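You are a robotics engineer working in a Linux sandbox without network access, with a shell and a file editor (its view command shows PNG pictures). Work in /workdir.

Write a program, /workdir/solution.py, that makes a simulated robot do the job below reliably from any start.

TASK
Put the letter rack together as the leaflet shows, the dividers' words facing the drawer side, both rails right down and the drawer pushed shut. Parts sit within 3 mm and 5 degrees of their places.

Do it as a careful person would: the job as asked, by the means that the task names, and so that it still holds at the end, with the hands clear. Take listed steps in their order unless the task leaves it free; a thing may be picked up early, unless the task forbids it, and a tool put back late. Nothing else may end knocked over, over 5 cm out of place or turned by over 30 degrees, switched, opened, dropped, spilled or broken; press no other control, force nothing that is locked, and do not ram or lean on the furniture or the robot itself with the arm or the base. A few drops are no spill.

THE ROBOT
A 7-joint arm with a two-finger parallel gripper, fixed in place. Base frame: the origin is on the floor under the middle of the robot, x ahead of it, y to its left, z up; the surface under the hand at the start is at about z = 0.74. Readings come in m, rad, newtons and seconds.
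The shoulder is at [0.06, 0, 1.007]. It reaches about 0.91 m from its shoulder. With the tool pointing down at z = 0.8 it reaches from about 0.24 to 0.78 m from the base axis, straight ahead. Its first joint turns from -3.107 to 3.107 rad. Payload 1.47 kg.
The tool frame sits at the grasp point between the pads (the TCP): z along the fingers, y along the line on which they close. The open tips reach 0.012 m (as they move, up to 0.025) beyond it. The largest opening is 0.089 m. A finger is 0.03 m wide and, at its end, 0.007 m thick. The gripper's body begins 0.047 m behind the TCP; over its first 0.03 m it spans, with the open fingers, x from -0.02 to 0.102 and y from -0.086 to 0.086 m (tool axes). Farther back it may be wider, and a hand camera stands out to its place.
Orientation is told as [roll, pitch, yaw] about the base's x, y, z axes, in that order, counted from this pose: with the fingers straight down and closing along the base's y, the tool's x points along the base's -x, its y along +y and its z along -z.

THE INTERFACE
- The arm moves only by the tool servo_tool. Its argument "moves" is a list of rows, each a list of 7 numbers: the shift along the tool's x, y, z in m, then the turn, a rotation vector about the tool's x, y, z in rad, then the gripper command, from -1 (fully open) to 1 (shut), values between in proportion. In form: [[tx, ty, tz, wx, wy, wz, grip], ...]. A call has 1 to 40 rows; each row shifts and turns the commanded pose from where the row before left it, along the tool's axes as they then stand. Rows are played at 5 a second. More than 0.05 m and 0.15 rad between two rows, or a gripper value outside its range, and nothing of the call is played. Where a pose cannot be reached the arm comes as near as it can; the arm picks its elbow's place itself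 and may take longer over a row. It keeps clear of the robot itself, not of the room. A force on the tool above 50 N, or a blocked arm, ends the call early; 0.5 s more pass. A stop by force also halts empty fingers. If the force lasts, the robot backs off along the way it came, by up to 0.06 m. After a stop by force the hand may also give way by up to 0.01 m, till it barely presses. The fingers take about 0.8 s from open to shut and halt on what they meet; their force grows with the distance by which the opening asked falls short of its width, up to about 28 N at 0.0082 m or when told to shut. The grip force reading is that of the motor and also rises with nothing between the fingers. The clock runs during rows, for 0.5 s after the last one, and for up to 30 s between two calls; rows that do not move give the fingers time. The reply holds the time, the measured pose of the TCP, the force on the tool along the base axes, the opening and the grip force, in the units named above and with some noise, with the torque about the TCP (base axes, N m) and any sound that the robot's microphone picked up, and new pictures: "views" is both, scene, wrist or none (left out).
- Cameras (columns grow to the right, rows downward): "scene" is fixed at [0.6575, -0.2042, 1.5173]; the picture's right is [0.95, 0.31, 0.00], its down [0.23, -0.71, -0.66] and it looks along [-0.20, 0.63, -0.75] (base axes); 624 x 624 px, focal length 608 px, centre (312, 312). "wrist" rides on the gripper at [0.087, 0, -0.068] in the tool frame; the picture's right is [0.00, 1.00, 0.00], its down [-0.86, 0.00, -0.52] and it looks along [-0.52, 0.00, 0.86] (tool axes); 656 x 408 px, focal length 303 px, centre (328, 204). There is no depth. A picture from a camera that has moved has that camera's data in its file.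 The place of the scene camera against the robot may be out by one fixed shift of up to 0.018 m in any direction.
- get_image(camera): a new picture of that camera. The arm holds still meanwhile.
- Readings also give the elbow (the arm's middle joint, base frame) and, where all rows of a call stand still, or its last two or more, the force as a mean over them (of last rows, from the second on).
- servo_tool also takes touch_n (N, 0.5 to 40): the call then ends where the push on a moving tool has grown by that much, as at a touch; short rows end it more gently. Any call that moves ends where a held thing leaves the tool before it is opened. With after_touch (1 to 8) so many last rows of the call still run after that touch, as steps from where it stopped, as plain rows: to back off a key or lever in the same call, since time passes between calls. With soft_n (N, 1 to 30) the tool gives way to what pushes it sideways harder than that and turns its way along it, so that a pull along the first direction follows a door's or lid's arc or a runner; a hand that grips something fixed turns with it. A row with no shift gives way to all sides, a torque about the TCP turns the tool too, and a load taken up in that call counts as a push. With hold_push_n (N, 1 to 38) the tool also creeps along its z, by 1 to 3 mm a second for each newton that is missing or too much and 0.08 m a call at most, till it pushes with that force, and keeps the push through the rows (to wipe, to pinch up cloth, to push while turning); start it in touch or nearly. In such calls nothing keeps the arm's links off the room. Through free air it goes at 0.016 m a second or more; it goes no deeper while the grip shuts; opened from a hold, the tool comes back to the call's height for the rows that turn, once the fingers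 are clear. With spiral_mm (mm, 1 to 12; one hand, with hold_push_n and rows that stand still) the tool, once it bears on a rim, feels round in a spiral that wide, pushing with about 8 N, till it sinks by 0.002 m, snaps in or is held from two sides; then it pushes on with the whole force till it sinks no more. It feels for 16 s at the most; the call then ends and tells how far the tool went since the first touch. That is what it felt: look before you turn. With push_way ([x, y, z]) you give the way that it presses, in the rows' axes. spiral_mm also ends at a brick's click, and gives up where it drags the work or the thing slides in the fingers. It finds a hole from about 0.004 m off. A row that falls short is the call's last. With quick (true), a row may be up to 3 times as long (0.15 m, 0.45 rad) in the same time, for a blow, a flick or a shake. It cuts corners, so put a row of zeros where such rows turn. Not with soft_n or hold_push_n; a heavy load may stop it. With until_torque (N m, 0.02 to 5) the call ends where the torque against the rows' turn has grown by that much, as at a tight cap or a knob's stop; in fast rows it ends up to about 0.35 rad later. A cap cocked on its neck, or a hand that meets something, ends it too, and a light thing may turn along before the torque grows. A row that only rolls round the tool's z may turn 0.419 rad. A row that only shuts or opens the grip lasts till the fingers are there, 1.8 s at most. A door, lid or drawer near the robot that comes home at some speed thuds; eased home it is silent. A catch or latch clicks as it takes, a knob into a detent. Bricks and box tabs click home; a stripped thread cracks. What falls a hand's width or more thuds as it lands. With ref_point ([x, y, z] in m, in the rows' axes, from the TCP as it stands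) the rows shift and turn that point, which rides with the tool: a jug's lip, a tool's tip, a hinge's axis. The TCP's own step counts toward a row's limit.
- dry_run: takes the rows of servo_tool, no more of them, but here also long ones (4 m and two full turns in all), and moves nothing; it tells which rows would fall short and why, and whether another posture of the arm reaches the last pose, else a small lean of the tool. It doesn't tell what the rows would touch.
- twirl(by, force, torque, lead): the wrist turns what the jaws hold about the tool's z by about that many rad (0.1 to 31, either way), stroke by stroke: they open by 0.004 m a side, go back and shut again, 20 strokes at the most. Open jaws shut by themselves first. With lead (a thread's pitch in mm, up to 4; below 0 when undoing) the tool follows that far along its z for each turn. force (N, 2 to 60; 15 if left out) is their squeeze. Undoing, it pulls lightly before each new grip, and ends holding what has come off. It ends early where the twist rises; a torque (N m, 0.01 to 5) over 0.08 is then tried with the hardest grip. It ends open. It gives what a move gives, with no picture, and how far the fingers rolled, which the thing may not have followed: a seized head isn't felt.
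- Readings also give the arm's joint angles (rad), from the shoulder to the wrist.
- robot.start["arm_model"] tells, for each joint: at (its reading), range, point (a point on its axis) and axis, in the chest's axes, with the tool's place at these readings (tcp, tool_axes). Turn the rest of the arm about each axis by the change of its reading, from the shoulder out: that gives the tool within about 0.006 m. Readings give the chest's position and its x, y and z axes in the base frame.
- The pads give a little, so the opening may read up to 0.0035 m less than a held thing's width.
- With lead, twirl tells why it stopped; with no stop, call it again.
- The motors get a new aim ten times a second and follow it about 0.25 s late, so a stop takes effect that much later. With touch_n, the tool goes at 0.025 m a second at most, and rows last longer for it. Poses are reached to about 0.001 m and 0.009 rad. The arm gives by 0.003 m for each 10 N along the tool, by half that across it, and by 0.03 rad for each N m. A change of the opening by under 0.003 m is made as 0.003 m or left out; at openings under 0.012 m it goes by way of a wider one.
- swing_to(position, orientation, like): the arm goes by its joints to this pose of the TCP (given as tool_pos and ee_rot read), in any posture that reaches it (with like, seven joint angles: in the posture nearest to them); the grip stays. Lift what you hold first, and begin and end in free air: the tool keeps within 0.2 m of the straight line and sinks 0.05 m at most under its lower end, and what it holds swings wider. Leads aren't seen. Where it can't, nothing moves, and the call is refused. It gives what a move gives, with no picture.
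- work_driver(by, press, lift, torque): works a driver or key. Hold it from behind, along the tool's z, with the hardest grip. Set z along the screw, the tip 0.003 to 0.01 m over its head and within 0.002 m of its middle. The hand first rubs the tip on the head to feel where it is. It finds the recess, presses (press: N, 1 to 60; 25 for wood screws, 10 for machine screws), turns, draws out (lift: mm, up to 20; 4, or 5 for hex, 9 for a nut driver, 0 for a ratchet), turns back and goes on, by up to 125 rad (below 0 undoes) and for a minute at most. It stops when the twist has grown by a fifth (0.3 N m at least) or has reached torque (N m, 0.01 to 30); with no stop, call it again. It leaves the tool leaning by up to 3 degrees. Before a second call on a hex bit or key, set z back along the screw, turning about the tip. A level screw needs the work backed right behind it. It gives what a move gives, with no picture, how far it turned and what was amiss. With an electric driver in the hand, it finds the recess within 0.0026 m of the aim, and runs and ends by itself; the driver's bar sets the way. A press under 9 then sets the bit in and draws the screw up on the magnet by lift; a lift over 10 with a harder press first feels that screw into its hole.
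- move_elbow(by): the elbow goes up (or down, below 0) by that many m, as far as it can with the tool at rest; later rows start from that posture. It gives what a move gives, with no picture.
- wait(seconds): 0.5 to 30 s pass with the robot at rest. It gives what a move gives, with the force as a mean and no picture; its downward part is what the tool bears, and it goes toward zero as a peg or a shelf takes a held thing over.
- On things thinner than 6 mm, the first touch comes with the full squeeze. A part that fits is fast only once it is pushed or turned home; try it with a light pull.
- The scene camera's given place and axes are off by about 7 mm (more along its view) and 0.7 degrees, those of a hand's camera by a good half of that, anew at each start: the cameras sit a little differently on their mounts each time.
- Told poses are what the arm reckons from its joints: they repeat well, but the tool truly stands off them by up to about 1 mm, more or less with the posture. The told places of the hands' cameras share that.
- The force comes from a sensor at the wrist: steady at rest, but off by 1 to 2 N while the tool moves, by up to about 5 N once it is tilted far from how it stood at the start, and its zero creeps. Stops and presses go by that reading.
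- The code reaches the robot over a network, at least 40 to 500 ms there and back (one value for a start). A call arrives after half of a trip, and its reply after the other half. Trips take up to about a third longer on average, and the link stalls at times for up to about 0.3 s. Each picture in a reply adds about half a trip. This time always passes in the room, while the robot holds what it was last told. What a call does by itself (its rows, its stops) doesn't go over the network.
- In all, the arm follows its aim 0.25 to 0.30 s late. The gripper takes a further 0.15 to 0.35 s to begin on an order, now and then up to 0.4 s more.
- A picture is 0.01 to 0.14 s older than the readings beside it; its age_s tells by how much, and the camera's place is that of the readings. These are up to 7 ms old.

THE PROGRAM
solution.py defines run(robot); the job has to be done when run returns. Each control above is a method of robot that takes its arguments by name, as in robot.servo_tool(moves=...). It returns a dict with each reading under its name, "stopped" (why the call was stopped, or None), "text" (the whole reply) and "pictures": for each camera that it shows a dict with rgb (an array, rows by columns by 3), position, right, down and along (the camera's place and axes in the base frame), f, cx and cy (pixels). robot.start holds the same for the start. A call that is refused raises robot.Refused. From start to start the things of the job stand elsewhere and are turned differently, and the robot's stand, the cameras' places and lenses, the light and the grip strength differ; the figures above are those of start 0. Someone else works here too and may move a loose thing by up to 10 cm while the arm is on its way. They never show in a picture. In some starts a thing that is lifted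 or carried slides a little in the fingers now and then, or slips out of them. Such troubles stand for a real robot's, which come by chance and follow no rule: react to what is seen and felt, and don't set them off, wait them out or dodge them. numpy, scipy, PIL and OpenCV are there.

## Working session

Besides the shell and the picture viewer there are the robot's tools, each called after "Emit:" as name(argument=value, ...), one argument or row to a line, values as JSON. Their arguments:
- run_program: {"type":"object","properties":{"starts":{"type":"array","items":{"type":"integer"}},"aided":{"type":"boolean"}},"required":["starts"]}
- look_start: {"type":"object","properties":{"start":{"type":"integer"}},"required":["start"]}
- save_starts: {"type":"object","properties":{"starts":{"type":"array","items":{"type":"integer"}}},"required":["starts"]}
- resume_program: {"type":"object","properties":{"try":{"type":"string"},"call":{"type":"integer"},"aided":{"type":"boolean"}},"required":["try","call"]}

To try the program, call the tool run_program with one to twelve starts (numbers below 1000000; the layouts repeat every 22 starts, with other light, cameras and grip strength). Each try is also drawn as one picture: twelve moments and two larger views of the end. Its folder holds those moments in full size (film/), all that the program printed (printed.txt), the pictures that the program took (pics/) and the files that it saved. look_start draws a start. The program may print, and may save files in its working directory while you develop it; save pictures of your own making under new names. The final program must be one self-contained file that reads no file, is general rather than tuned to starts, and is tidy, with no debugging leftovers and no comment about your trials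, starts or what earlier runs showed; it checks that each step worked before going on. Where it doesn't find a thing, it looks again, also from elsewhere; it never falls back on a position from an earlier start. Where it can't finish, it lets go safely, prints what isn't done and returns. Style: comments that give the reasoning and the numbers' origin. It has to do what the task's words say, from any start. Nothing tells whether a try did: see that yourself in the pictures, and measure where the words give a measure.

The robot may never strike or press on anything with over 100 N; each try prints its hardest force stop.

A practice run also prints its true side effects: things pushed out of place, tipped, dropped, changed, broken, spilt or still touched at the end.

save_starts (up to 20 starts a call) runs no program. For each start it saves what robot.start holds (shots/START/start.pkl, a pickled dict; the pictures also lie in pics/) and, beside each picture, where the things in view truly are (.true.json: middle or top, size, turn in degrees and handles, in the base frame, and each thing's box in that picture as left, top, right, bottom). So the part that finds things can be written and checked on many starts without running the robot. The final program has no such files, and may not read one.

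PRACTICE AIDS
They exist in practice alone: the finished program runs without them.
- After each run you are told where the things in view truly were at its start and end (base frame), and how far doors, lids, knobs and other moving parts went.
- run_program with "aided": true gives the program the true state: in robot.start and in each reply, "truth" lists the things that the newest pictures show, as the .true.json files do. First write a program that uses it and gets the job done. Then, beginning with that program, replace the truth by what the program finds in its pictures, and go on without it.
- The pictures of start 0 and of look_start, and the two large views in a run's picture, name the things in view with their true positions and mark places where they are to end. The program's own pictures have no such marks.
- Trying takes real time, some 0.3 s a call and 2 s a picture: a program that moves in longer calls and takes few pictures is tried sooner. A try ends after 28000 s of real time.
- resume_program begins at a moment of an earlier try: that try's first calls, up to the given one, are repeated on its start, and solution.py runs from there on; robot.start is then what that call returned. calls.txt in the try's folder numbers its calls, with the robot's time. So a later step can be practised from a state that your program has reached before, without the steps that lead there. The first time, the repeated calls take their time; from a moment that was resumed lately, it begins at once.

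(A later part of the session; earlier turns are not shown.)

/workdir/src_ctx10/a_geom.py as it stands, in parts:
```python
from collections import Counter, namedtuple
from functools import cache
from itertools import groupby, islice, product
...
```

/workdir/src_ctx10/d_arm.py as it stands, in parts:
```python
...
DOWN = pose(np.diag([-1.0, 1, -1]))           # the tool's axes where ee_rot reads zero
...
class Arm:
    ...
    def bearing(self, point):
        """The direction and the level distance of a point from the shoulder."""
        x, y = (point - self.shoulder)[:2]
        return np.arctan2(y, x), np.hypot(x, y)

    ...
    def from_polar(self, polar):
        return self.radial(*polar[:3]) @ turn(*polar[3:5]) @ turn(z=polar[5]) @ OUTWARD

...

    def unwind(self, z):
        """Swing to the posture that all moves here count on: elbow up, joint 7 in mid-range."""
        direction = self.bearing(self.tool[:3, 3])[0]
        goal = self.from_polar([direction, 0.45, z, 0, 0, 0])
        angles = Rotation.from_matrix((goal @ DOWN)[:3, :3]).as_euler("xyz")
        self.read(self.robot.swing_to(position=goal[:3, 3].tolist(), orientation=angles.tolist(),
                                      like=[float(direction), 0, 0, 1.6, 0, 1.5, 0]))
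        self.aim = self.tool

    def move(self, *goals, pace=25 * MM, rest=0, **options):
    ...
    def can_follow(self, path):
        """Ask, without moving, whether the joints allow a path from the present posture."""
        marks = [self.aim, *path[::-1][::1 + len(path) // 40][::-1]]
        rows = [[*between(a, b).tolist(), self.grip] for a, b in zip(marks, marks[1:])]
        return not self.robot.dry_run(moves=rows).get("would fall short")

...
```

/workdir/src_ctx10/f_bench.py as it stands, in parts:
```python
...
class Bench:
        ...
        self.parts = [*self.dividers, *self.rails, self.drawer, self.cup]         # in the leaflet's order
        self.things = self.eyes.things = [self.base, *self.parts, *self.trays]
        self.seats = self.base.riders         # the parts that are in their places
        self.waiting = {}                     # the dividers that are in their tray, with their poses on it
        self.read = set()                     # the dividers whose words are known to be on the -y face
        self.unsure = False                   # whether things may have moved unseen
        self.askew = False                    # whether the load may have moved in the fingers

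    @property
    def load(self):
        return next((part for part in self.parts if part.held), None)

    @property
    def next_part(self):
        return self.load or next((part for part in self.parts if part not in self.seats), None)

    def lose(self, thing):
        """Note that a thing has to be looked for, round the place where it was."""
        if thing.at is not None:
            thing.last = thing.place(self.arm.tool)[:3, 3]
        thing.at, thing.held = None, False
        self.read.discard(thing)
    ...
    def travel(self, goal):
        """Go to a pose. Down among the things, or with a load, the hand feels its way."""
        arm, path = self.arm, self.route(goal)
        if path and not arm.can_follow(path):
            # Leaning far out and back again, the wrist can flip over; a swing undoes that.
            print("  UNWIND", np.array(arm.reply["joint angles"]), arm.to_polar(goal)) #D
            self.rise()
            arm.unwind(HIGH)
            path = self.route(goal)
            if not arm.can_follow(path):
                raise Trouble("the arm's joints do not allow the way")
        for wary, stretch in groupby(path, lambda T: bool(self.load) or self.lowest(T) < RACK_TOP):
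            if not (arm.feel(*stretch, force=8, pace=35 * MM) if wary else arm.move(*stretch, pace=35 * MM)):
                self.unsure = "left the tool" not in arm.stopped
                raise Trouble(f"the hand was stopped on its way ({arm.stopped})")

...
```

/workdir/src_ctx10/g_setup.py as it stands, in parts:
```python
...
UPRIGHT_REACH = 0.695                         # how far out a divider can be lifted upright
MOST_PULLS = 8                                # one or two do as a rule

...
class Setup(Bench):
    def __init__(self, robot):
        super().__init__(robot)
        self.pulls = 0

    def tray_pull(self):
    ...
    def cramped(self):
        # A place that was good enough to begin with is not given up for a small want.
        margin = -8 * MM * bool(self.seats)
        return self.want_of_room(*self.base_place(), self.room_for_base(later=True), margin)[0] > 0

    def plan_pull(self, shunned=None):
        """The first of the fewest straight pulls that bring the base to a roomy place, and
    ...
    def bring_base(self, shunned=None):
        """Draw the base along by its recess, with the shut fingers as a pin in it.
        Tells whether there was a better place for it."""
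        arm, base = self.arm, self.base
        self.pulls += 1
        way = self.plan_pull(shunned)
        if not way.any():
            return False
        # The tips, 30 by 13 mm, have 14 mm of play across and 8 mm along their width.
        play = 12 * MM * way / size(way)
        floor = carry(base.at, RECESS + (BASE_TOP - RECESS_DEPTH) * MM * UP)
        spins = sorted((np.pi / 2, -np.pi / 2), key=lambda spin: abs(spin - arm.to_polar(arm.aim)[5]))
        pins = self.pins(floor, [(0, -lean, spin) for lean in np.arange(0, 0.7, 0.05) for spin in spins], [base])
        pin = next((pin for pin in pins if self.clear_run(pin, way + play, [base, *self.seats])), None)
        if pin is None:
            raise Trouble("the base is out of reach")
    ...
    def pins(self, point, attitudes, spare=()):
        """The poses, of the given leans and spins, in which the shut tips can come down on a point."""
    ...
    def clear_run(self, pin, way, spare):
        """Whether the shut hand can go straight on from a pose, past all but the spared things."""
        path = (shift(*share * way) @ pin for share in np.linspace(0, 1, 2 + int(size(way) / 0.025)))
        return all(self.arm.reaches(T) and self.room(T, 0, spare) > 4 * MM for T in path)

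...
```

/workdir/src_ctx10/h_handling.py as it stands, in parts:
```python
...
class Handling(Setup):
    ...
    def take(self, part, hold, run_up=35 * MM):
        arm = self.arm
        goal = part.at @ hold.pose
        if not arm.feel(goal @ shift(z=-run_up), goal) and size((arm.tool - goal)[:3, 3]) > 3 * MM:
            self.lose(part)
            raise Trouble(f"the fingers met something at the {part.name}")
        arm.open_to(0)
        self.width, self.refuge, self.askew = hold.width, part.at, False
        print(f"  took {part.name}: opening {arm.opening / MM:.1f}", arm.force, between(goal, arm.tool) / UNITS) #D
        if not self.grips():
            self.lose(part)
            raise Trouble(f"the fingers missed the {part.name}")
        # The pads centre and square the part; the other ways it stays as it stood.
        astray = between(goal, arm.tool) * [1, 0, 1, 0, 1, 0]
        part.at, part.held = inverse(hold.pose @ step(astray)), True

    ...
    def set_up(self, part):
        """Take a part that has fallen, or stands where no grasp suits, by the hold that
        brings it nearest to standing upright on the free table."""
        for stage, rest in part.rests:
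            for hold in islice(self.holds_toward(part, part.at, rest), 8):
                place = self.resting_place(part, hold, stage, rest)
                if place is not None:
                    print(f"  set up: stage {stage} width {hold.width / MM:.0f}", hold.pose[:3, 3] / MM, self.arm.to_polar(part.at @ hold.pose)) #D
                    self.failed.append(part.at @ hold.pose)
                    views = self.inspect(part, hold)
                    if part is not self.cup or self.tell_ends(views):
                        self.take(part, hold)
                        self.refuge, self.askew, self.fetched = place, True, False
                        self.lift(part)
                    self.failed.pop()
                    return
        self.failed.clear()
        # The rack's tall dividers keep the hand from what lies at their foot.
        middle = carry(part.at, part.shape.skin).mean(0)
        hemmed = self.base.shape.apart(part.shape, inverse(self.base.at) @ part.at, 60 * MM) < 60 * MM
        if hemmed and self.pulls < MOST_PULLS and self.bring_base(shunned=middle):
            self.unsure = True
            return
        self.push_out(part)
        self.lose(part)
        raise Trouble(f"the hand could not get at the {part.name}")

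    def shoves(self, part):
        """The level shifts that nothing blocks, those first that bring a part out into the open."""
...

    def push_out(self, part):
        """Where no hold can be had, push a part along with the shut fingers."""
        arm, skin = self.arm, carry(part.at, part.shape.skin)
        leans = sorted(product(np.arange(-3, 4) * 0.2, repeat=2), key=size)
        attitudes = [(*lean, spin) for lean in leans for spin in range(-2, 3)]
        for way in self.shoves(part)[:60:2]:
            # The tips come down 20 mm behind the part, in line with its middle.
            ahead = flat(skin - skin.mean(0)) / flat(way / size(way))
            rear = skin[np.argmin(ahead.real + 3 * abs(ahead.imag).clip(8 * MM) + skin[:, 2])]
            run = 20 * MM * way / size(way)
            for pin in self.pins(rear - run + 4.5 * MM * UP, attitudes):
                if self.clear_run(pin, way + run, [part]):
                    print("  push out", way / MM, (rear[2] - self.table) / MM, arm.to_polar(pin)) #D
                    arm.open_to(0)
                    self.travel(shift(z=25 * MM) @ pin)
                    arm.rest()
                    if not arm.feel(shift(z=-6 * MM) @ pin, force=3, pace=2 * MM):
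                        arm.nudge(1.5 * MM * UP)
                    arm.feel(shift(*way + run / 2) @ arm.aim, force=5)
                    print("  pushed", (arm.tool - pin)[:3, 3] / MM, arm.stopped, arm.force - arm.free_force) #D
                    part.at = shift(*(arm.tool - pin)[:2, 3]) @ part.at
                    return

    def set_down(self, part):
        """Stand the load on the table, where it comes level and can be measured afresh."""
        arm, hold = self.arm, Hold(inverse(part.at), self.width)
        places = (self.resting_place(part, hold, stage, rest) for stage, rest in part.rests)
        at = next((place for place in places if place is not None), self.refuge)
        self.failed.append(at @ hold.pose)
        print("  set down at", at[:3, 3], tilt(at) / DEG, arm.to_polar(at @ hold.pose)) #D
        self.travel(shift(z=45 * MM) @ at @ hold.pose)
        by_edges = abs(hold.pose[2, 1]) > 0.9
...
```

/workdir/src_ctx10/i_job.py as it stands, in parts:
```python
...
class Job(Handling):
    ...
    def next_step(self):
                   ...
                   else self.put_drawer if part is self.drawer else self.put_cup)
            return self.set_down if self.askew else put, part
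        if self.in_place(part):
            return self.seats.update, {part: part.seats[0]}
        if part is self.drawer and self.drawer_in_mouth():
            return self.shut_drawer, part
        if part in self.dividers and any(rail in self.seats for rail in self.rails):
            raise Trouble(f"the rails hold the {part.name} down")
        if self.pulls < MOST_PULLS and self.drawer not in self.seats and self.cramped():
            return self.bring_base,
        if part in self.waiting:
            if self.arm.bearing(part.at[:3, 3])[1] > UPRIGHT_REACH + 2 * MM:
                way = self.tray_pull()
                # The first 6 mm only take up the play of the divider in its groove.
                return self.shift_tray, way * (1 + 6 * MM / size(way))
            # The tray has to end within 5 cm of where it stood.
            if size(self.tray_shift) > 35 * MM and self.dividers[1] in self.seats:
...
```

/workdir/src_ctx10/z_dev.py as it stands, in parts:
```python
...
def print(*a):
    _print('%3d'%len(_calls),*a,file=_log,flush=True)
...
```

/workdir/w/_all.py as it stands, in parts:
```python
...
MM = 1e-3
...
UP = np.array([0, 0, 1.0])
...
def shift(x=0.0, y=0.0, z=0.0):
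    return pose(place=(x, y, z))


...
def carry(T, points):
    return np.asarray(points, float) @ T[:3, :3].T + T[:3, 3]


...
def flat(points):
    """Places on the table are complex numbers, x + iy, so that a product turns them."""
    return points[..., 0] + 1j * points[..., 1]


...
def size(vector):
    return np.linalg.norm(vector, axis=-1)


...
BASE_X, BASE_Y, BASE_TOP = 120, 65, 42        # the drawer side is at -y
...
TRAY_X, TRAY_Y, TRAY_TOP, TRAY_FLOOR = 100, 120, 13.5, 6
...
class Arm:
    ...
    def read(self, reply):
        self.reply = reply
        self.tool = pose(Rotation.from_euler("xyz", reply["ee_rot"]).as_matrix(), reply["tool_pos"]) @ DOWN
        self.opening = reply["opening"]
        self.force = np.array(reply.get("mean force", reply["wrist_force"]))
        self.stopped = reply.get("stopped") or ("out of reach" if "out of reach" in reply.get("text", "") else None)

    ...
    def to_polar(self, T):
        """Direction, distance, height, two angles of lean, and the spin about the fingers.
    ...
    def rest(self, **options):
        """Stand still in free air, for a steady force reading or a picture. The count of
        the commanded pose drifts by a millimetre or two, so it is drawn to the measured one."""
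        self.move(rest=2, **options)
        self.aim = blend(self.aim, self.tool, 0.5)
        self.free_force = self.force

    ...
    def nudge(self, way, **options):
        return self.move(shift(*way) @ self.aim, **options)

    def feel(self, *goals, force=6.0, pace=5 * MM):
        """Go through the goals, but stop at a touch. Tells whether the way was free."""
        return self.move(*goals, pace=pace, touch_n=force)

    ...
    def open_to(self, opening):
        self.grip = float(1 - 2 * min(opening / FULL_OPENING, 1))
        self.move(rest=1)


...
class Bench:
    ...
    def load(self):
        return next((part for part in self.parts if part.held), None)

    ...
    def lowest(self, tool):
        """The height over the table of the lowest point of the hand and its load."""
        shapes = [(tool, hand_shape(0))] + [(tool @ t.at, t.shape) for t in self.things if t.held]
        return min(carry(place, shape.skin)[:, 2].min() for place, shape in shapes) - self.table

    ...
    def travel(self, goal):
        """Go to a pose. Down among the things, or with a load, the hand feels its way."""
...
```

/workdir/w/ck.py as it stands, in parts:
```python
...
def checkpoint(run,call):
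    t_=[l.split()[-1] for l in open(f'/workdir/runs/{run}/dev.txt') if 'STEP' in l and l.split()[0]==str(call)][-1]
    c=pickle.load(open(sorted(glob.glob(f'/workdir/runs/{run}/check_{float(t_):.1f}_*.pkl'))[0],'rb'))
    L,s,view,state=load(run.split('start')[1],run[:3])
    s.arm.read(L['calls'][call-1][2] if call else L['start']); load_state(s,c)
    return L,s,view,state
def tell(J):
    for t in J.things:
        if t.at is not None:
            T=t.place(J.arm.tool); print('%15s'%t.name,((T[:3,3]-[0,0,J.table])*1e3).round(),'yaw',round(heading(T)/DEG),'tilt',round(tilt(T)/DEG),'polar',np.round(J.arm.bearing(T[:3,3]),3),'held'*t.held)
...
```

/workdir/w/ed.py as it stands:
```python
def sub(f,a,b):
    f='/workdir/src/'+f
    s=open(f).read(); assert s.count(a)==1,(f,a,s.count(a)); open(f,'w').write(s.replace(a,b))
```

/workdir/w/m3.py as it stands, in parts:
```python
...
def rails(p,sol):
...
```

```bash
cd /workdir/w && cat state.py && python - <<'E'
from ed import sub
sub('g_setup.py','''MOST_PULLS = 8                                # one or two do as a rule''','''MOST_PULLS = 5                                # for any one part; one or two in all do as a rule''')
sub('g_setup.py','''        self.pulls = 0
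''','''        self.pulls = Counter()                # by the number of parts that were in place
        self.aside = False                    # whether the base is kept out of a fallen part's way
''')
sub('g_setup.py','''        # A place that was good enough to begin with is not given up for a small want.
''','''        if self.aside or self.drawer in self.seats or self.pulls[len(self.seats)] >= MOST_PULLS:
            return False
        # A place that was good enough to begin with is not given up for a small want.
''')
sub('g_setup.py','''        self.pulls += 1
        way = self.plan_pull(shunned)
        if not way.any():
''','''        self.pulls[len(self.seats)] += 1
        way = self.plan_pull(shunned)
        if not way.any():
''')
sub('i_job.py','''        if self.pulls < MOST_PULLS and self.drawer not in self.seats and self.cramped():''','''        if self.cramped():''')
sub('h_handling.py','''        if hemmed and self.pulls < MOST_PULLS and self.bring_base(shunned=middle):
            self.unsure = True
            return
''','''        if hemmed and self.pulls[len(self.seats)] < MOST_PULLS - 2 and self.bring_base(shunned=middle):
            self.aside = self.unsure = True
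            return
''')
sub('h_handling.py','''        self.width, self.refuge, self.askew = hold.width, part.at, False
''','''        self.width, self.refuge, self.askew, self.aside = hold.width, part.at, False, False
''')
s=open('/workdir/src/h_handling.py').read()
a=s.index('    def push_out(self, part):'); b=s.index('    def set_down(self, part):')
s=s[:a]+'''    def pushes(self, part):
        """The shoves that the shut hand can make, each with its pose at the start."""
        skin = carry(part.at, part.shape.skin)
        leans = sorted(product(np.arange(-3, 4) * 0.2, repeat=2), key=size)
        attitudes = [(*lean, spin) for lean in leans for spin in range(-2, 3)]
        for way in self.shoves(part)[:60:2]:
            # The tips come down 20 mm behind the part, in line with its middle ...
            forward = way / size(way)
            ahead = flat(skin - skin.mean(0)) / flat(forward)
            strip = abs(ahead.imag) < 10 * MM
            run = (20 * MM - ahead.real[strip].min()) * forward
            # ... and as low as what they have to pass over allows.
            for level in self.table + np.array([0, TRAY_FLOOR, TRAY_TOP, BASE_TOP]) * MM:
                if level + 4 * MM < skin[strip, 2].max():
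                    for pin in self.pins(np.r_[(skin.mean(0) - run)[:2], level + 5.5 * MM], attitudes):
                        if self.clear_run(pin, way + 20 * MM * forward, [part]):
                            yield pin, way + 10 * MM * forward

    def push_out(self, part):
        """Where no hold can be had, push a part along with the shut fingers."""
        arm = self.arm
        for pin, way in islice(self.pushes(part), 1):
            print("  push out", way / MM, self.lowest(pin) / MM, arm.to_polar(pin)) #D
            arm.open_to(0)
            self.travel(shift(z=25 * MM) @ pin)
            arm.rest()
            if not arm.feel(shift(z=-4 * MM) @ pin, force=3, pace=2 * MM):
                arm.nudge(1.5 * MM * UP)
            arm.feel(shift(*way) @ arm.aim, force=5)
            print("  pushed", (arm.tool - pin)[:3, 3] / MM, arm.stopped, arm.force - arm.free_force) #D
            part.at = shift(*(arm.tool - pin)[:2, 3] / 2) @ part.at

'''+s[b:]
open('/workdir/src/h_handling.py','w').write(s)
E
cat > t43.py <<'E'
from ck import *
import time
for call in (21,156):
    L,J,view,state=checkpoint('030_start107',call); tell(J)
    t0=time.time()
    for pin,way in islice(J.pushes(J.rails[1]),1): print(way/MM,J.lowest(pin)/MM,J.arm.to_polar(pin),pin[:3,3])
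    print(time.time()-t0)
E
python t43.py
```

```text
_KEYS='wood table ahead middle tray_shift unsure pulls width askew fetched refuge'.split()
def dump_state(s):
    return dict(job={k:getattr(s,k) for k in _KEYS},arm={k:getattr(s.arm,k) for k in('aim','grip','free_force','shoulder')},eyes={k:getattr(s.eyes,k) for k in('mount','lens')},floor=s.floor and (s.floor.points[0,0],np.packbits(s.floor.top),s.floor.top.shape),at={t.name:(t.at,t.held,t.last) for t in s.things},seats={t.name:v for t,v in s.seats.items()},waiting={t.name:v for t,v in s.waiting.items()},read=[t.name for t in s.read])
def load_state(s,c):
    s.__dict__.update(c['job']); s.arm.__dict__.update(c['arm']); s.eyes.__dict__.update(c['eyes'])
    N={t.name:t for t in s.things}
    for t in s.things: t.at,t.held,t.last=c['at'][t.name]
    s.seats.update({N[k]:v for k,v in c['seats'].items()})
    if 'ov' in c:
        ov=[View(dict(rgb=a,f=f,cx=m[0]+.5,cy=m[1]+.5),T,0.089).balance(s.wood) for a,f,m,T in c['ov']]
        s.middle[2]=s.table
        if ov: s.floor=Floor(s.eyes,ov,s.middle)
        return
    s.waiting={N[k]:v for k,v in c['waiting'].items()}; s.read={N[k] for k in c['read']}
    if c['floor']:
        o,bits,sh=c['floor']; f=s.floor=Floor.__new__(Floor); f.eyes=s.eyes; line=np.arange(sh[0])*PITCH
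        f.points=np.stack(np.meshgrid(line,line,[0.0],indexing="ij"),-1)[:,:,0]+o; f.top=np.unpackbits(bits)[:sh[0]*sh[1]].reshape(sh)>0
           base [530. 297.   1.] yaw -130 tilt 0 polar [0.563 0.556] 
   blue divider [587. 295.  31.] yaw -130 tilt 0 polar [0.51  0.604] 
  green divider [564. 314.  31.] yaw -130 tilt 0 polar [0.557 0.594] 
 yellow divider [541. 333.  31.] yaw -130 tilt 0 polar [0.606 0.585] 
    red divider [518. 352.  31.] yaw -130 tilt 0 polar [0.656 0.578] 
     first rail [597. 377.  43.] yaw -40 tilt 0 polar [0.612 0.657] 
    second rail [648. 259.  26.] yaw -134 tilt 122 polar [0.415 0.642] 
         drawer [746. 151.   6.] yaw -44 tilt 0 polar [0.218 0.702] 
        pen cup [832. 241.   6.] yaw 0 tilt 0 polar [0.302 0.808] 
   divider tray [334. 557.   0.] yaw -41 tilt 0 polar [1.114 0.621] 
  fittings tray [740. 225.   1.] yaw 136 tilt 0 polar [0.32  0.716] 
[-64.279 -76.604   0.   ] 18.999999999999904 [ 0.482  0.713  0.785  0.201 -0.199 -0.993] [0.692 0.331 0.785]
1.810185194015503
           base [374. 327.   1.] yaw -175 tilt 0 polar [0.806 0.454] 
   blue divider [413. 286.  31.] yaw -175 tilt 0 polar [0.68  0.454] 
  green divider [411. 316.  31.] yaw -175 tilt 0 polar [0.733 0.472] 
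 yellow divider [408. 346.  31.] yaw -175 tilt 0 polar [0.782 0.49 ] 
    red divider [405. 375.  31.] yaw -175 tilt 0 polar [0.828 0.51 ] 
     first rail [479. 337.  43.] yaw -85 tilt 0 polar [0.677 0.538] 
    second rail [647. 260.  26.] yaw -135 tilt 123 polar [0.416 0.642] 
         drawer [747. 151.   6.] yaw -45 tilt 0 polar [0.216 0.703] 
        pen cup [834. 241.   7.] yaw 1 tilt 0 polar [0.302 0.811] 
   divider tray [334. 557.   0.] yaw -41 tilt 0 polar [1.114 0.621] 
  fittings tray [739. 226.   2.] yaw 136 tilt 0 polar [0.321 0.716] 
[-80.   0.   0.] 11.499999999999954 [ 0.393  0.669  0.791  0.408 -0.595 -1.987] [0.678 0.256 0.791]
1.7510790824890137
```

```bash
cd /workdir/w && python - <<'E'
from ed import sub
sub('g_setup.py','2 + int(size(way) / 0.025)','2 + int(size(way) / (8 * MM))')
s=open('state.py').read()
s=s.replace("fetched refuge'","fetched refuge aside'").replace("    N={t.name:t for t in s.things}\n","    N={t.name:t for t in s.things}\n    if isinstance(s.pulls,int): s.pulls=Counter()\n")
open('state.py','w').write(s)
E
python t43.py | grep -v yaw; cd .. && python build.py && cat w/resume.txt
```

```text
[-64.279 -76.604   0.   ] 18.999999999999904 [ 0.482  0.713  0.785  0.201 -0.199 -0.993] [0.692 0.331 0.785]
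1.988882064819336
[-80.   0.   0.] 11.499999999999954 [ 0.393  0.669  0.791  0.408 -0.595 -1.987] [0.678 0.256 0.791]
2.058227062225342
028_start107 168
```

Emit:
resume_program(
  try="028_start107",
  call=168,
)

```text
start 107: the program ran to its end; ended at 1835 s after 437 calls; force stops 0; side effects: none; picture: runs/031_start107/film.png
truly, at the start (base frame, m): letter rack base middle [0.591, 0.392, 0.761], turned -138.0 degrees; red divider middle [0.325, 0.556, 0.784], turned -41.0 degrees; yellow divider middle [0.289, 0.515, 0.794], turned -41.0 degrees; green divider middle [0.397, 0.639, 0.804], turned -41.0 degrees; blue divider middle [0.361, 0.598, 0.814], turned -41.0 degrees; notched rail middle [0.682, 0.267, 0.766], turned 46.0 degrees; notched rail middle [0.718, 0.233, 0.766], turned 46.0 degrees; pen cup middle [0.831, 0.242, 0.783], turned -44.0 degrees; stamp drawer middle [0.745, 0.153, 0.759], turned -44.0 degrees; divider tray middle [0.351, 0.586, 0.749], turned -41.0 degrees
truly, at the end (base frame, m): letter rack base middle [0.354, 0.26, 0.761], turned -158.0 degrees; red divider middle [0.37, 0.315, 0.807], turned -158.0 degrees; yellow divider middle [0.381, 0.287, 0.817], turned -158.0 degrees; green divider middle [0.392, 0.259, 0.827], turned -158.0 degrees; blue divider middle [0.403, 0.231, 0.837], turned -158.0 degrees; notched rail middle [0.322, 0.248, 0.802], turned -68.0 degrees; notched rail middle [0.452, 0.299, 0.802], turned -68.0 degrees; pen cup middle [0.282, 0.211, 0.812], turned 5.0 degrees; stamp drawer middle [0.262, 0.261, 0.761], turned -158.0 degrees; divider tray middle [0.336, 0.559, 0.749], turned -41.0 degrees
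```

```bash
cd /workdir && grep -v "measure\|pull [0-9]" runs/031_start107/dev.txt | cut -c1-170 | head -150
```

```text
  0 resumed /workdir/runs/028_start107/check_531.8_6762.pkl 531.8 [-0.074  0.209  0.301  0.     0.    -0.057]
  0 STEP find second rail t 531.8
 10   confirm second rail: [0.59 0.58 0.51 0.49] 0.71 0.83
 10   found second rail [  -3.422    6.883 -143.927] 24.145237301547162 122.15681628417471
 10 STEP review t 554.4
 21 STEP fetch second rail t 588.6
 27   pin True -0.704332657661233
 29     pulled None [ 8.4 -1.3  3.3] [-147.5   85.5    0.2]
 34   confirm base: [0.59 0.33 0.12 0.08] 0.70 0.85
 34   against the guess [ 1.155 -7.772  0.138 -0.024  0.041  2.16 ]
 34 STEP review t 639.8
 45 STEP fetch second rail t 665.1
 51   pin True -0.612299554704876
 53     pulled None [6.  8.4 3.2] [ -61.7 -109.1    0.2]
 58   confirm base: [0.28 0.17 0.15 0.11] 0.34 0.82
 58   against the guess [-1.301  2.059 -0.565 -0.031 -0.026  0.444]
 58 STEP review t 710.0
 69 STEP fetch second rail t 737.7
 75   pin True -0.014455942181856862
 76     pulled None [10.1 -0.9  2. ] [-26.6   8.7   0.2]
 81   confirm base: [0.51 0.36 0.12 0.09] 0.70 0.73
 81   against the guess [ 3.437 -2.805 -1.065  0.143 -0.051 -0.434]
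 81 STEP review t 774.1
 92 STEP fetch second rail t 799.6
 92   push out [-78.785  13.892   0.   ] 11.499999999999954 [ 0.386  0.66   0.791  0.408 -0.595 -1.987]
 99   pushed [-79.126  13.478  -5.401] None [ 0.05 -0.22  0.07]
 99   LOSE second rail  [607.761 265.73   25.481]
 99 Mishap: the hand could not get at the second rail
101 STEP find second rail t 834.0
112   confirm second rail: [0.78 0.78 0.71 0.43] 0.85 0.91
112   found second rail [ 30.223  -1.098 -22.066] 3.415649701266843 91.34688369918459
112 STEP review t 860.9
123 STEP fetch second rail t 892.5
123   push out [-107.246  -89.99     0.   ] 5.499999999999949 [ 0.505  0.711  0.775 -0.604 -0.188 -1.019]
130   pushed [-108.178  -89.833   -5.812] None [1.17 0.85 2.74]
130   LOSE second rail  [583.638 219.558   4.121]
130 Mishap: the hand could not get at the second rail
132 STEP find second rail t 948.8
143   confirm second rail: [0.78 0.76 0.43 0.42] 0.87 0.89
143   found second rail [-27.276 -48.398  -1.222] 2.899476635942033 90.66191133980966
143 STEP review t 975.6
154 STEP fetch second rail t 1005.9
154   set up: stage 1 width 40 [ 6.285 24.999 20.   ] [ 0.36   0.507  0.771  0.412 -0.611  0.706]
164   took second rail: opening 40.0 [-0.08  0.35 -0.8 ] [ 0.462  0.14  -0.459 -0.28  -0.04   0.01 ]
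165 STEP set_down second rail t 1041.2
165   set down at [0.545 0.094 0.808] 89.99999999999999 [ 0.255  0.502  0.815 -0.455  0.641  0.617]
171   set down [ 6.672 -0.015  0.056 -0.278  0.088 -0.071] [ 0.24 -0.05  0.11]
171 Mishap: the second rail did not meet the table
172   LOSE second rail held [544.924  94.193  74.672]
173 STEP find second rail t 1060.1
184   confirm second rail: [0.81 0.79 0.78 0.78] 0.88 0.92
184   found second rail [-51.854 -59.75  -71.115] 3.5564525719435913 90.16109812570092
184 STEP review t 1086.4
195 STEP fetch second rail t 1120.4
195   set up: stage 1 width 40 [ -6.285 -24.999  20.   ] [ 0.104  0.416  0.771  0.536 -0.575  0.74 ]
206   took second rail: opening 40.0 [-0.16  0.3  -0.05] [ 0.363 -0.739  0.398  0.077 -0.017  0.084]
207 STEP set_down second rail t 1157.8
207   set down at [0.515 0.04  0.808] 89.99999999999999 [ 0.148  0.471  0.814 -0.288  0.731  0.375]
210   LOSE second rail held [497.115  35.369  58.3  ]
211 STEP find second rail t 1164.9
222   confirm second rail: [0.76 0.75 0.45 0.44] 0.88 0.86
222   found second rail [-11.114  -3.647 -55.587] 2.7130982180620933 88.92345592960301
222 STEP review t 1189.9
233 STEP fetch second rail t 1224.1
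233   set up: stage 1 width 40 [-1.415 25.672 20.   ] [ 0.112  0.415  0.771 -0.361  0.487  0.666]
243   took second rail: opening 40.0 [0.1  0.05 1.1 ] [ 0.593 -0.005 -0.097 -0.12  -0.114 -0.016]
244 STEP set_down second rail t 1257.0
244   set down at [0.515 0.04  0.808] 89.99999999999999 [ 0.105  0.425  0.81   0.389 -0.875  0.419]
250   set down [-0.294 -0.175 -0.505  0.078  0.    -0.08 ] [-0.02 -0.2   0.92]
252 STEP review t 1277.0
263 STEP fetch second rail t 1300.6
263   set up: stage 0 width 6 [-54.335   0.     49.509] [ 0.191  0.438  0.862 -0.695 -0.236 -1.22 ]
273   took second rail: opening 6.0 [-0.65  0.82  1.19] [-0.116 -0.013 -0.312  0.008 -0.078  0.264]
274 STEP set_down second rail t 1333.9
274   set down at [0.53  0.032 0.74 ] 0.0 [-0.005  0.511  0.79   0.536  0.646 -0.693]
279   set down [-0.241 -0.064 -0.006  0.076 -0.108 -0.113] [-0.36  0.02  0.39]
282   took second rail: opening 6.0 [ 0.69 -0.38 -0.38] [ 0.004 -0.     0.004 -0.    -0.     0.   ]
284 STEP review t 1363.6
295 STEP fetch second rail t 1388.2
295   room 3.0 [ 0.124  0.445  0.791 -0.006  0.008  2.315]
306   took second rail: opening 6.0 [ 0.4  -0.07  0.18] [-0.345  0.33   0.842  0.096  0.161  0.153]
307 STEP put_rail second rail t 1424.2
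310     sight 0.85 sag 0.0
312     sight 0.83 sag 0.0
316     left 2.0 push 2.7 slide [0. 0. 0.] [-0.83 -0.57  2.65]
317     left 2.0 push 0.3 slide (0, 2, 0) [-0.56  1.43  0.31]
318     left 1.0 push 0.8 slide (0, 2, 0) [-1.17  1.98  0.78]
319     left 0.0 push 0.3 slide (0, 2, 0) [-0.36  1.4   0.26]
319   in [-1.256  0.056  0.242  0.296 -0.078 -0.178] None [-0.36  1.4   0.26]
323   pressed -1.2186096654323109 False [-0.66 -1.33  8.26]
325   CHECK second rail 0.92 [ 0.042  0.03   0.012  0.097 -0.02   0.092]
325 STEP fetch drawer t 1490.0
325   room 4.3 [ 0.206  0.692  0.782  0.19  -0.292  0.585]
336   took drawer: opening 50.0 [ 0.17  0.65 -0.11] [ 0.579 -0.696 -0.232 -0.09   0.133  0.018]
337 STEP put_drawer drawer t 1522.4
341     sight 0.80 sag 3.5
343     sight 0.81 sag 0.0
350     left 4.3 push 1.6 slide [0. 0. 0.] [-1.01  1.31  0.76]
351     left 3.3 push 2.6 slide [0. 0. 0.] [-1.96  2.01  2.31]
352     left 3.3 push 0.4 slide (0, 0, 1.5) [-0.19  0.31  0.06]
353     left 2.3 push 0.3 slide (0, 0, 1.5) [-0.03  0.28  0.1 ]
354     left 1.3 push 0.3 slide (0, 0, 1.5) [-0.25  0.27 -0.25]
355     left 0.3 push 0.3 slide (0, 0, 1.5) [-0.16  0.21 -0.17]
356     left 0.0 push 0.2 slide (0, 0, 1.5) [-0.3   0.11 -0.14]
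356   entered [ -0.872 -74.452   1.472  -0.071   0.222  -0.247] [-0.3   0.11 -0.14]
357   in [ -0.564 -43.343   1.091  -0.071   0.222  -0.247] False [-0.31  0.52 -0.03]
359 STEP shut_drawer drawer t 1604.2
364   shut [ 0.455  0.09   0.698 -0.081 -0.166  0.11 ] True [-0.21  0.52 -0.03]
369   CHECK drawer 0.87 [-0.202  0.296  0.245 -0.186 -0.07  -0.074]
369 STEP fetch pen cup t 1635.2
369   room 5.0 [ 0.301  0.805  0.814  0.002 -0.435 -0.   ]
377     cup end 1 facing 0.90 rim 0.816
377     cup end 1 facing 1.00 rim 0.966
379   took pen cup: opening 48.0 [-0.44  1.01  0.08] [ 0.551 -0.554  0.735 -0.181 -0.041 -0.275]
380 STEP put_cup pen cup t 1664.5
381   UNWIND [ 3.074 -1.309 -2.164  0.81  -1.105  0.942  0.333] [ 0.755  0.302  0.888  0.136 -0.413  0.317]
382 Mishap: it found no way there; nothing moved
384 STEP set_down pen cup t 1677.3
384   set down at [0.605 0.032 0.74 ] 0.0 [ 0.06   0.541  0.807 -0.026 -0.435 -0.06 ]
389   set down [ 1.818 -0.777  1.434 -0.052 -0.137  0.067] [-0.23 -0.02  0.62]
392   took pen cup: opening 47.5 [-0.26  0.64 -0.09] [ 0.463  0.801 -0.046 -0.115  0.     0.   ]
394 STEP review t 1713.7
405 STEP fetch pen cup t 1737.5
405   room 5.0 [ 0.053  0.545  0.808 -0.001 -0.003 -0.   ]
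414     cup end 1 facing 0.81 rim 1.200
414     cup end 1 facing 0.84 rim 1.233
416   took pen cup: opening 47.5 [ 0.58  0.47 -0.36] [ 0.207 -0.342  0.18   0.253  0.014  0.075]
417 STEP put_cup pen cup t 1771.9
420     sight 0.82 sag 0.0
422     sight 0.83 sag 0.0
425   in [ 0.458 -0.265  0.508  0.11   0.11   0.174] True [-0.06 -0.38  0.85]
428   CHECK pen cup 0.91 [-0.679 -0.25   0.664  0.101 -0.063 -0.   ]
428 STEP check_all t 1818.7
436   CHECK blue divider 0.87 [ 0.055 -0.207  0.244 -0.148  0.065  0.2  ]
436   CHECK green divider 0.82 [ 0.17   0.109 -0.24  -0.232 -0.03  -0.087]
436   CHECK yellow divider 0.93 [ 0.163 -0.045  0.457  0.061  0.103  0.059]
436   CHECK red divider 0.86 [0.052 0.114 0.205 0.225 0.207 0.159]
436   CHECK first rail 0.89 [ 0.068  0.308  0.232  0.274  0.001 -0.118]
436   CHECK second rail 0.91 [ 0.249 -0.282  0.11   0.123 -0.085  0.04 ]
436   CHECK drawer 0.85 [-0.276  0.523 -0.026 -0.159 -0.035  0.017]
436   CHECK pen cup 0.82 [-0.538 -0.061  0.408  0.188 -0.074  0.   ]
436 real 1231 cpu 141 sim 1834 FINISHED
```

```bash
cd /workdir/w && cat > t44.py <<'E'
import pickle,glob,numpy as np,sys
np.set_printoptions(linewidth=200,suppress=True,precision=2)
L=pickle.load(open('/workdir/runs/031_start107/log.pkl','rb'))
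for k,(n,a,r) in enumerate(L['calls']):
    if k>=295 and k<386 and 'joint angles' in r: print(k+1,n[:5],np.array(r['joint angles']),np.array(r['tool_pos']),np.array(r['elbow']))
E
python t44.py | awk 'NR%2==0' ; cat > t45.py <<'E'
import pickle,glob,numpy as np,sys
np.set_printoptions(linewidth=200,suppress=True,precision=2)
for d in sorted(glob.glob('/workdir/runs/028_*')):
    L=pickle.load(open(d+'/log.pkl','rb'))
    q=np.array([r['joint angles'] for n,a,r in L['calls'] if 'joint angles' in r])
    print(d[-8:],q.min(0),q.max(0))
E
python t45.py
```

```text
298 servo [ 0.43 -0.29 -0.26  2.31 -0.09  1.05 -2.07] [0.46 0.06 0.98] [ 0.03 -0.03  1.3 ]
300 servo [ 0.38 -0.21 -0.4   2.44 -0.11  0.9  -2.39] [ 0.44 -0.01  0.9 ] [ 0.06 -0.02  1.3 ]
303 servo [ 0.45  0.08 -0.33  2.28  0.04  0.79 -2.35] [0.5  0.06 0.86] [0.13 0.02 1.29]
305 servo [ 0.42  0.24 -0.29  2.33  0.13  0.59 -2.41] [0.5  0.06 0.79] [0.17 0.04 1.28]
307 servo [ 0.43  0.19 -0.3   2.33  0.1   0.64 -2.39] [0.5  0.06 0.81] [0.16 0.03 1.28]
310 servo [ 0.7  -0.23  0.14  2.48  0.04  0.88 -1.13] [0.31 0.28 0.9 ] [ 0.04 -0.    1.3 ]
312 servo [ 0.7  -0.18  0.15  2.53  0.04  0.77 -1.13] [0.31 0.28 0.87] [0.06 0.01 1.3 ]
314 servo [ 0.69 -0.14  0.15  2.54  0.04  0.73 -1.13] [0.31 0.28 0.85] [0.06 0.01 1.3 ]
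316 servo [ 0.69 -0.11  0.15  2.55  0.03  0.7  -1.12] [0.31 0.28 0.84] [0.07 0.02 1.3 ]
318 servo [ 0.69 -0.11  0.15  2.56  0.04  0.69 -1.13] [0.31 0.28 0.84] [0.07 0.02 1.3 ]
320 servo [ 0.69 -0.11  0.15  2.56  0.03  0.68 -1.13] [0.31 0.28 0.84] [0.07 0.02 1.3 ]
322 servo [ 0.69 -0.17  0.15  2.54  0.04  0.77 -1.14] [0.31 0.28 0.87] [0.06 0.01 1.3 ]
324 servo [ 0.69 -0.26  0.14  2.46  0.05  0.94 -1.15] [0.31 0.28 0.92] [ 0.04 -0.01  1.3 ]
326 servo [ 0.69 -0.26  0.14  2.46  0.05  0.94 -1.15] [0.31 0.28 0.92] [ 0.04 -0.01  1.3 ]
329 servo [ 0.38  0.3  -0.14  1.81  0.32  0.75 -0.75] [0.65 0.18 0.95] [0.19 0.04 1.27]
331 servo [ 0.36  0.38 -0.1   1.89  0.38  0.6  -0.81] [0.65 0.18 0.88] [0.21 0.05 1.26]
334 servo [ 0.24  0.64 -0.12  1.59  0.45  0.68 -0.97] [0.72 0.13 0.85] [0.27 0.05 1.21]
336 servo [ 0.23  0.8  -0.08  1.51  0.47  0.59 -0.98] [0.74 0.14 0.78] [0.3  0.05 1.17]
339 servo [ 1.39  0.53 -0.27  1.68  0.01  1.04  0.64] [0.3  0.51 0.85] [0.11 0.19 1.23]
341 servo [ 1.83  0.2  -0.59  2.29 -0.14  0.96  2.52] [0.23 0.35 0.82] [0.06 0.1  1.29]
343 servo [ 1.81  0.31 -0.56  2.25 -0.12  0.94  2.52] [0.23 0.35 0.79] [0.06 0.13 1.27]
345 servo [ 1.8   0.33 -0.56  2.25 -0.11  0.94  2.52] [0.23 0.35 0.79] [0.06 0.14 1.27]
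347 servo [ 1.8   0.33 -0.56  2.25 -0.11  0.93  2.52] [0.23 0.35 0.79] [0.06 0.14 1.27]
349 servo [ 1.8   0.32 -0.56  2.26 -0.12  0.93  2.52] [0.23 0.35 0.79] [0.06 0.14 1.27]
351 servo [ 1.8   0.31 -0.56  2.27 -0.12  0.93  2.52] [0.23 0.35 0.79] [0.06 0.14 1.27]
353 servo [ 1.8   0.31 -0.56  2.27 -0.12  0.93  2.52] [0.23 0.35 0.79] [0.06 0.13 1.27]
355 servo [ 1.8   0.3  -0.56  2.28 -0.13  0.93  2.52] [0.23 0.34 0.79] [0.06 0.13 1.27]
357 servo [ 1.78  0.24 -0.6   2.37 -0.19  0.89  2.52] [0.24 0.32 0.79] [0.06 0.12 1.28]
359 servo [ 1.8   0.11 -0.61  2.34 -0.25  1.03  2.55] [0.24 0.32 0.83] [0.07 0.08 1.29]
362 servo [ 1.75 -0.03 -0.62  2.51 -0.02  0.66  2.35] [0.22 0.36 0.83] [0.08 0.04 1.3 ]
364 servo [ 1.67  0.01 -0.63  2.65  0.01  0.49  2.22] [0.24 0.31 0.79] [0.09 0.05 1.3 ]
367 servo [ 1.61 -0.35 -0.53  2.48 -0.21  0.98  2.42] [0.24 0.32 0.92] [ 0.09 -0.06  1.3 ]
369 servo [ 2.27 -0.53 -1.1   2.23 -0.5   1.22 -0.42] [0.28 0.34 0.97] [ 0.18 -0.07  1.27]
372 servo [ 3.06 -1.02 -2.12  1.06 -1.04  1.06  0.54] [0.76 0.31 0.95] [0.33 0.02 1.14]
374 servo [ 3.05 -1.05 -2.14  1.11 -1.08  0.99  0.58] [0.76 0.31 0.91] [0.33 0.02 1.13]
377 servo [ 2.93 -1.14 -2.13  1.08 -1.08  0.94  0.43] [0.8  0.23 0.88] [ 0.34 -0.02  1.1 ]
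379 servo [ 3.08 -1.33 -2.18  0.81 -1.11  0.92  0.34] [0.83 0.24 0.81] [0.35 0.02 1.05]
382 servo [ 3.06 -1.08 -1.65  0.65 -1.32  1.49  0.27] [0.78 0.22 1.09] [0.32 0.03 1.14]
384 servo [ 3.06 -1.01 -1.64  0.62 -1.3   1.55  0.26] [0.76 0.22 1.13] [0.31 0.03 1.16]
start100 [ 0.33 -0.28 -0.33  0.66 -0.24  0.34 -2.26] [1.29 1.1  0.51 2.56 0.42 1.56 2.34]
start101 [-0.82 -1.34 -1.92  0.66 -2.18 -0.41 -2.49] [2.34 1.11 0.85 2.8  1.52 2.37 2.79]
start102 [-0.27 -0.53 -1.15  0.67 -0.62  0.47 -1.86] [1.33 1.23 0.1  2.4  0.71 1.54 2.45]
start103 [-0.33 -0.2  -0.05  0.73 -0.79  0.25 -1.77] [0.81 1.1  1.11 2.49 0.19 1.54 2.67]
start104 [ 0.01 -0.31 -0.14  0.64 -1.04  0.08 -2.37] [1.03 1.17 0.95 2.73 0.26 1.68 1.83]
start105 [-0.05 -0.43 -0.44  0.7  -0.65  0.41 -1.6 ] [1.39 1.01 0.94 2.68 0.1  1.76 2.23]
start106 [ 0.08 -0.27 -0.83  0.69 -0.63  0.25 -2.  ] [1.67 1.19 0.67 2.46 0.42 1.51 2.37]
start107 [-1.56 -0.98 -0.16  0.68 -0.97  0.55 -1.89] [1.19 1.12 2.58 2.32 0.93 1.64 1.94]
start108 [-3.   -1.91 -0.49  0.45 -2.82 -1.67 -1.68] [0.96 1.2  2.76 2.83 0.57 2.15 3.06]
start109 [ 0.04 -0.44 -0.99  0.71 -0.68  0.1  -1.93] [1.84 1.24 0.68 2.56 0.55 1.63 2.38]
start110 [ 0.25 -0.9  -1.11  0.65 -0.96  0.2  -2.38] [1.95 1.16 0.29 2.79 0.63 1.56 2.44]
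start111 [-0.79 -0.29 -0.33  0.73 -0.8   0.38 -2.03] [0.39 1.18 0.73 2.47 0.29 1.47 2.57]
```

```bash
cd /workdir/w && python - <<'E'
from ed import sub
sub('a_geom.py','from functools import cache','from contextlib import suppress\nfrom functools import cache')
sub('d_arm.py','''        direction = self.bearing(self.tool[:3, 3])[0]
        goal = self.from_polar([direction, 0.45, z, 0, 0, 0])
        angles = Rotation.from_matrix((goal @ DOWN)[:3, :3]).as_euler("xyz")
        self.read(self.robot.swing_to(position=goal[:3, 3].tolist(), orientation=angles.tolist(),
                                      like=[float(direction), 0, 0, 1.6, 0, 1.5, 0]))
        self.aim = self.tool
''','''        here = self.bearing(self.tool[:3, 3])[0]
        # A swing is refused if the tool would stray too far, so several ends are offered.
        for direction, distance in product((here, here - 0.4, here + 0.4), (0.45, 0.55, 0.35)):
            goal = self.from_polar([direction, distance, z, 0, 0, 0])
            angles = Rotation.from_matrix((goal @ DOWN)[:3, :3]).as_euler("xyz")
            with suppress(self.robot.Refused):
                self.read(self.robot.swing_to(position=goal[:3, 3].tolist(), orientation=angles.tolist(),
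                                              like=[float(direction), 0, 0, 1.6, 0, 1.5, 0]))
                self.aim = self.tool
                return
''')
sub('d_arm.py','''    def unwind(self, z):''','''    @property
    def twisted(self):
        """With the upper arm upright, joints 1 and 3 can drift against each other to their ends."""
        return abs(self.reply["joint angles"][2]) > 1.6

    def unwind(self, z):''')
sub('f_bench.py','''        if path and not arm.can_follow(path):
            # Leaning far out and back again, the wrist can flip over; a swing undoes that.
''','''        if path and (arm.twisted and not self.load or not arm.can_follow(path)):
            # Leaning far out and back again, the wrist or the shoulder can flip over; a swing undoes that.
''')
E
cd .. && python build.py && head -3 runs/031_start107/calls.txt && sed -n '379,383p' runs/031_start107/calls.txt | cut -c1-200; wc -l runs/031_start107/calls.txt; grep STEP runs/028_start108/dev.txt | tail -22; grep STEP runs/028_start105/dev.txt | head -20
```

```text
1 3.7 s swing_to
2 7.8 s servo_tool
3 9.3 s servo_tool
379 1164.9 s servo_tool
380 1167.2 s servo_tool
381 1167.9 s dry_run
382 1171.6 s servo_tool
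383 1175.6 s servo_tool
604 runs/031_start107/calls.txt
235 STEP put_rail first rail t 729.0
249 STEP fetch second rail t 783.8
259 STEP put_rail second rail t 810.6
276 STEP fetch drawer t 852.8
286 STEP put_drawer drawer t 880.6
299 STEP shut_drawer drawer t 920.9
307 STEP fetch pen cup t 948.6
316 STEP put_cup pen cup t 975.7
319 STEP find pen cup t 983.1
327 STEP review t 1004.5
335 STEP fetch pen cup t 1029.5
344 STEP set_down pen cup t 1062.0
350 STEP review t 1094.9
358 STEP fetch pen cup t 1116.5
364 STEP fetch pen cup t 1137.5
374 STEP set_down pen cup t 1168.8
377 STEP review t 1176.6
380 STEP review t 1182.2
383 STEP review t 1186.9
386 STEP review t 1191.4
389 STEP review t 1195.8
392 STEP review t 1200.4
  0 STEP find_all t 0.0
 13 STEP place_tray t 36.7
 13 STEP bring_base t 36.7
 20 STEP find base t 66.9
 28 STEP review t 87.8
 36 STEP fetch blue divider t 109.8
 44 STEP put_divider blue divider t 134.3
 47 STEP find blue divider t 140.3
 54 STEP review t 156.8
 62 STEP fetch blue divider t 186.2
 70 STEP put_divider blue divider t 210.2
 75 STEP set_down blue divider t 237.8
 81 STEP review t 257.0
 89 STEP find blue divider t 275.0
 96 STEP fetch blue divider t 301.6
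105 STEP set_down blue divider t 341.1
107 STEP set_down blue divider t 345.9
109 STEP set_down blue divider t 350.5
111 STEP set_down blue divider t 355.0
113 STEP set_down blue divider t 359.6
```

Emit:
resume_program(
  try="031_start107",
  call=527,
)

```text
start 107: the program ran to its end; ended at 3356 s after 578 calls; force stops 0; side effects: none; picture: runs/032_start107/film.png
truly, at the start (base frame, m): letter rack base middle [0.591, 0.392, 0.761], turned -138.0 degrees; red divider middle [0.325, 0.556, 0.784], turned -41.0 degrees; yellow divider middle [0.289, 0.515, 0.794], turned -41.0 degrees; green divider middle [0.397, 0.639, 0.804], turned -41.0 degrees; blue divider middle [0.361, 0.598, 0.814], turned -41.0 degrees; notched rail middle [0.682, 0.267, 0.766], turned 46.0 degrees; notched rail middle [0.718, 0.233, 0.766], turned 46.0 degrees; pen cup middle [0.831, 0.242, 0.783], turned -44.0 degrees; stamp drawer middle [0.745, 0.153, 0.759], turned -44.0 degrees; divider tray middle [0.351, 0.586, 0.749], turned -41.0 degrees
truly, at the end (base frame, m): letter rack base middle [0.603, 0.078, 0.761], turned -40.0 degrees; red divider middle [0.547, 0.067, 0.807], turned -40.0 degrees; yellow divider middle [0.566, 0.089, 0.817], turned -40.0 degrees; green divider middle [0.586, 0.112, 0.827], turned -40.0 degrees; blue divider middle [0.605, 0.135, 0.837], turned -40.0 degrees; notched rail middle [0.629, 0.056, 0.802], turned -131.0 degrees; notched rail middle [0.523, 0.146, 0.802], turned 49.0 degrees; pen cup middle [0.681, 0.039, 0.812], turned -23.0 degrees; stamp drawer middle [0.647, -0.003, 0.761], turned -40.0 degrees; fittings tray middle [0.743, 0.229, 0.749], turned -44.0 degrees
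```

Emit:
resume_program(
  try="028_start108",
  call=319,
)

```text
start 108: the program ran to its end; ended at 1497 s after 163 calls; force stops 0; side effects: none; picture: runs/033_start108/film.png
truly, at the start (base frame, m): letter rack base middle [0.548, 0.414, 0.761], turned -7.0 degrees; red divider middle [0.32, 0.575, 0.784], turned -20.0 degrees; yellow divider middle [0.301, 0.524, 0.794], turned -20.0 degrees; green divider middle [0.357, 0.679, 0.804], turned -20.0 degrees; blue divider middle [0.338, 0.627, 0.814], turned -20.0 degrees; notched rail middle [0.679, 0.253, 0.766], turned 50.0 degrees; notched rail middle [0.718, 0.221, 0.766], turned 50.0 degrees; pen cup middle [0.83, 0.239, 0.783], turned -40.0 degrees; stamp drawer middle [0.75, 0.143, 0.759], turned -40.0 degrees; fittings tray middle [0.743, 0.22, 0.749], turned -40.0 degrees
truly, at the end (base frame, m): letter rack base middle [0.508, 0.334, 0.761], turned -49.0 degrees; red divider middle [0.451, 0.331, 0.807], turned -49.0 degrees; yellow divider middle [0.474, 0.35, 0.817], turned -49.0 degrees; green divider middle [0.496, 0.37, 0.827], turned -49.0 degrees; blue divider middle [0.519, 0.39, 0.837], turned -49.0 degrees; notched rail middle [0.439, 0.413, 0.802], turned 41.0 degrees; notched rail middle [0.531, 0.308, 0.802], turned 41.0 degrees; pen cup middle [0.816, 0.22, 0.77], turned -130.0 degrees; stamp drawer middle [0.538, 0.248, 0.761], turned -49.0 degrees; divider tray middle [0.334, 0.613, 0.749], turned -20.0 degrees; leaflet middle [0.765, 0.573, 0.873], turned -48.0 degrees
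```

Emit:
resume_program(
  try="028_start105",
  call=75,
)

```text
start 105: the program ran to its end; ended at 829 s after 143 calls; force stops 0; side effects: none; picture: runs/034_start105/film.png
truly, at the start (base frame, m): letter rack base middle [0.513, 0.386, 0.761], turned 66.0 degrees; red divider middle [0.296, 0.573, 0.784], turned -53.0 degrees; yellow divider middle [0.252, 0.54, 0.794], turned -53.0 degrees; green divider middle [0.384, 0.638, 0.804], turned -53.0 degrees; blue divider middle [0.34, 0.606, 0.814], turned -53.0 degrees; notched rail middle [0.672, 0.249, 0.766], turned 47.0 degrees; notched rail middle [0.709, 0.215, 0.766], turned 47.0 degrees; pen cup middle [0.822, 0.227, 0.783], turned -43.0 degrees; stamp drawer middle [0.738, 0.135, 0.759], turned -43.0 degrees
truly, at the end (base frame, m): letter rack base middle [0.43, 0.334, 0.761], turned 71.0 degrees; red divider middle [0.296, 0.573, 0.784], turned -53.0 degrees; yellow divider middle [0.252, 0.54, 0.794], turned -53.0 degrees; green divider middle [0.384, 0.638, 0.804], turned -53.0 degrees; blue divider middle [0.376, 0.315, 0.837], turned 71.0 degrees; notched rail middle [0.672, 0.249, 0.766], turned 47.0 degrees; notched rail middle [0.709, 0.215, 0.766], turned 47.0 degrees; pen cup middle [0.822, 0.227, 0.783], turned -43.0 degrees; stamp drawer middle [0.738, 0.135, 0.759], turned -43.0 degrees
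```

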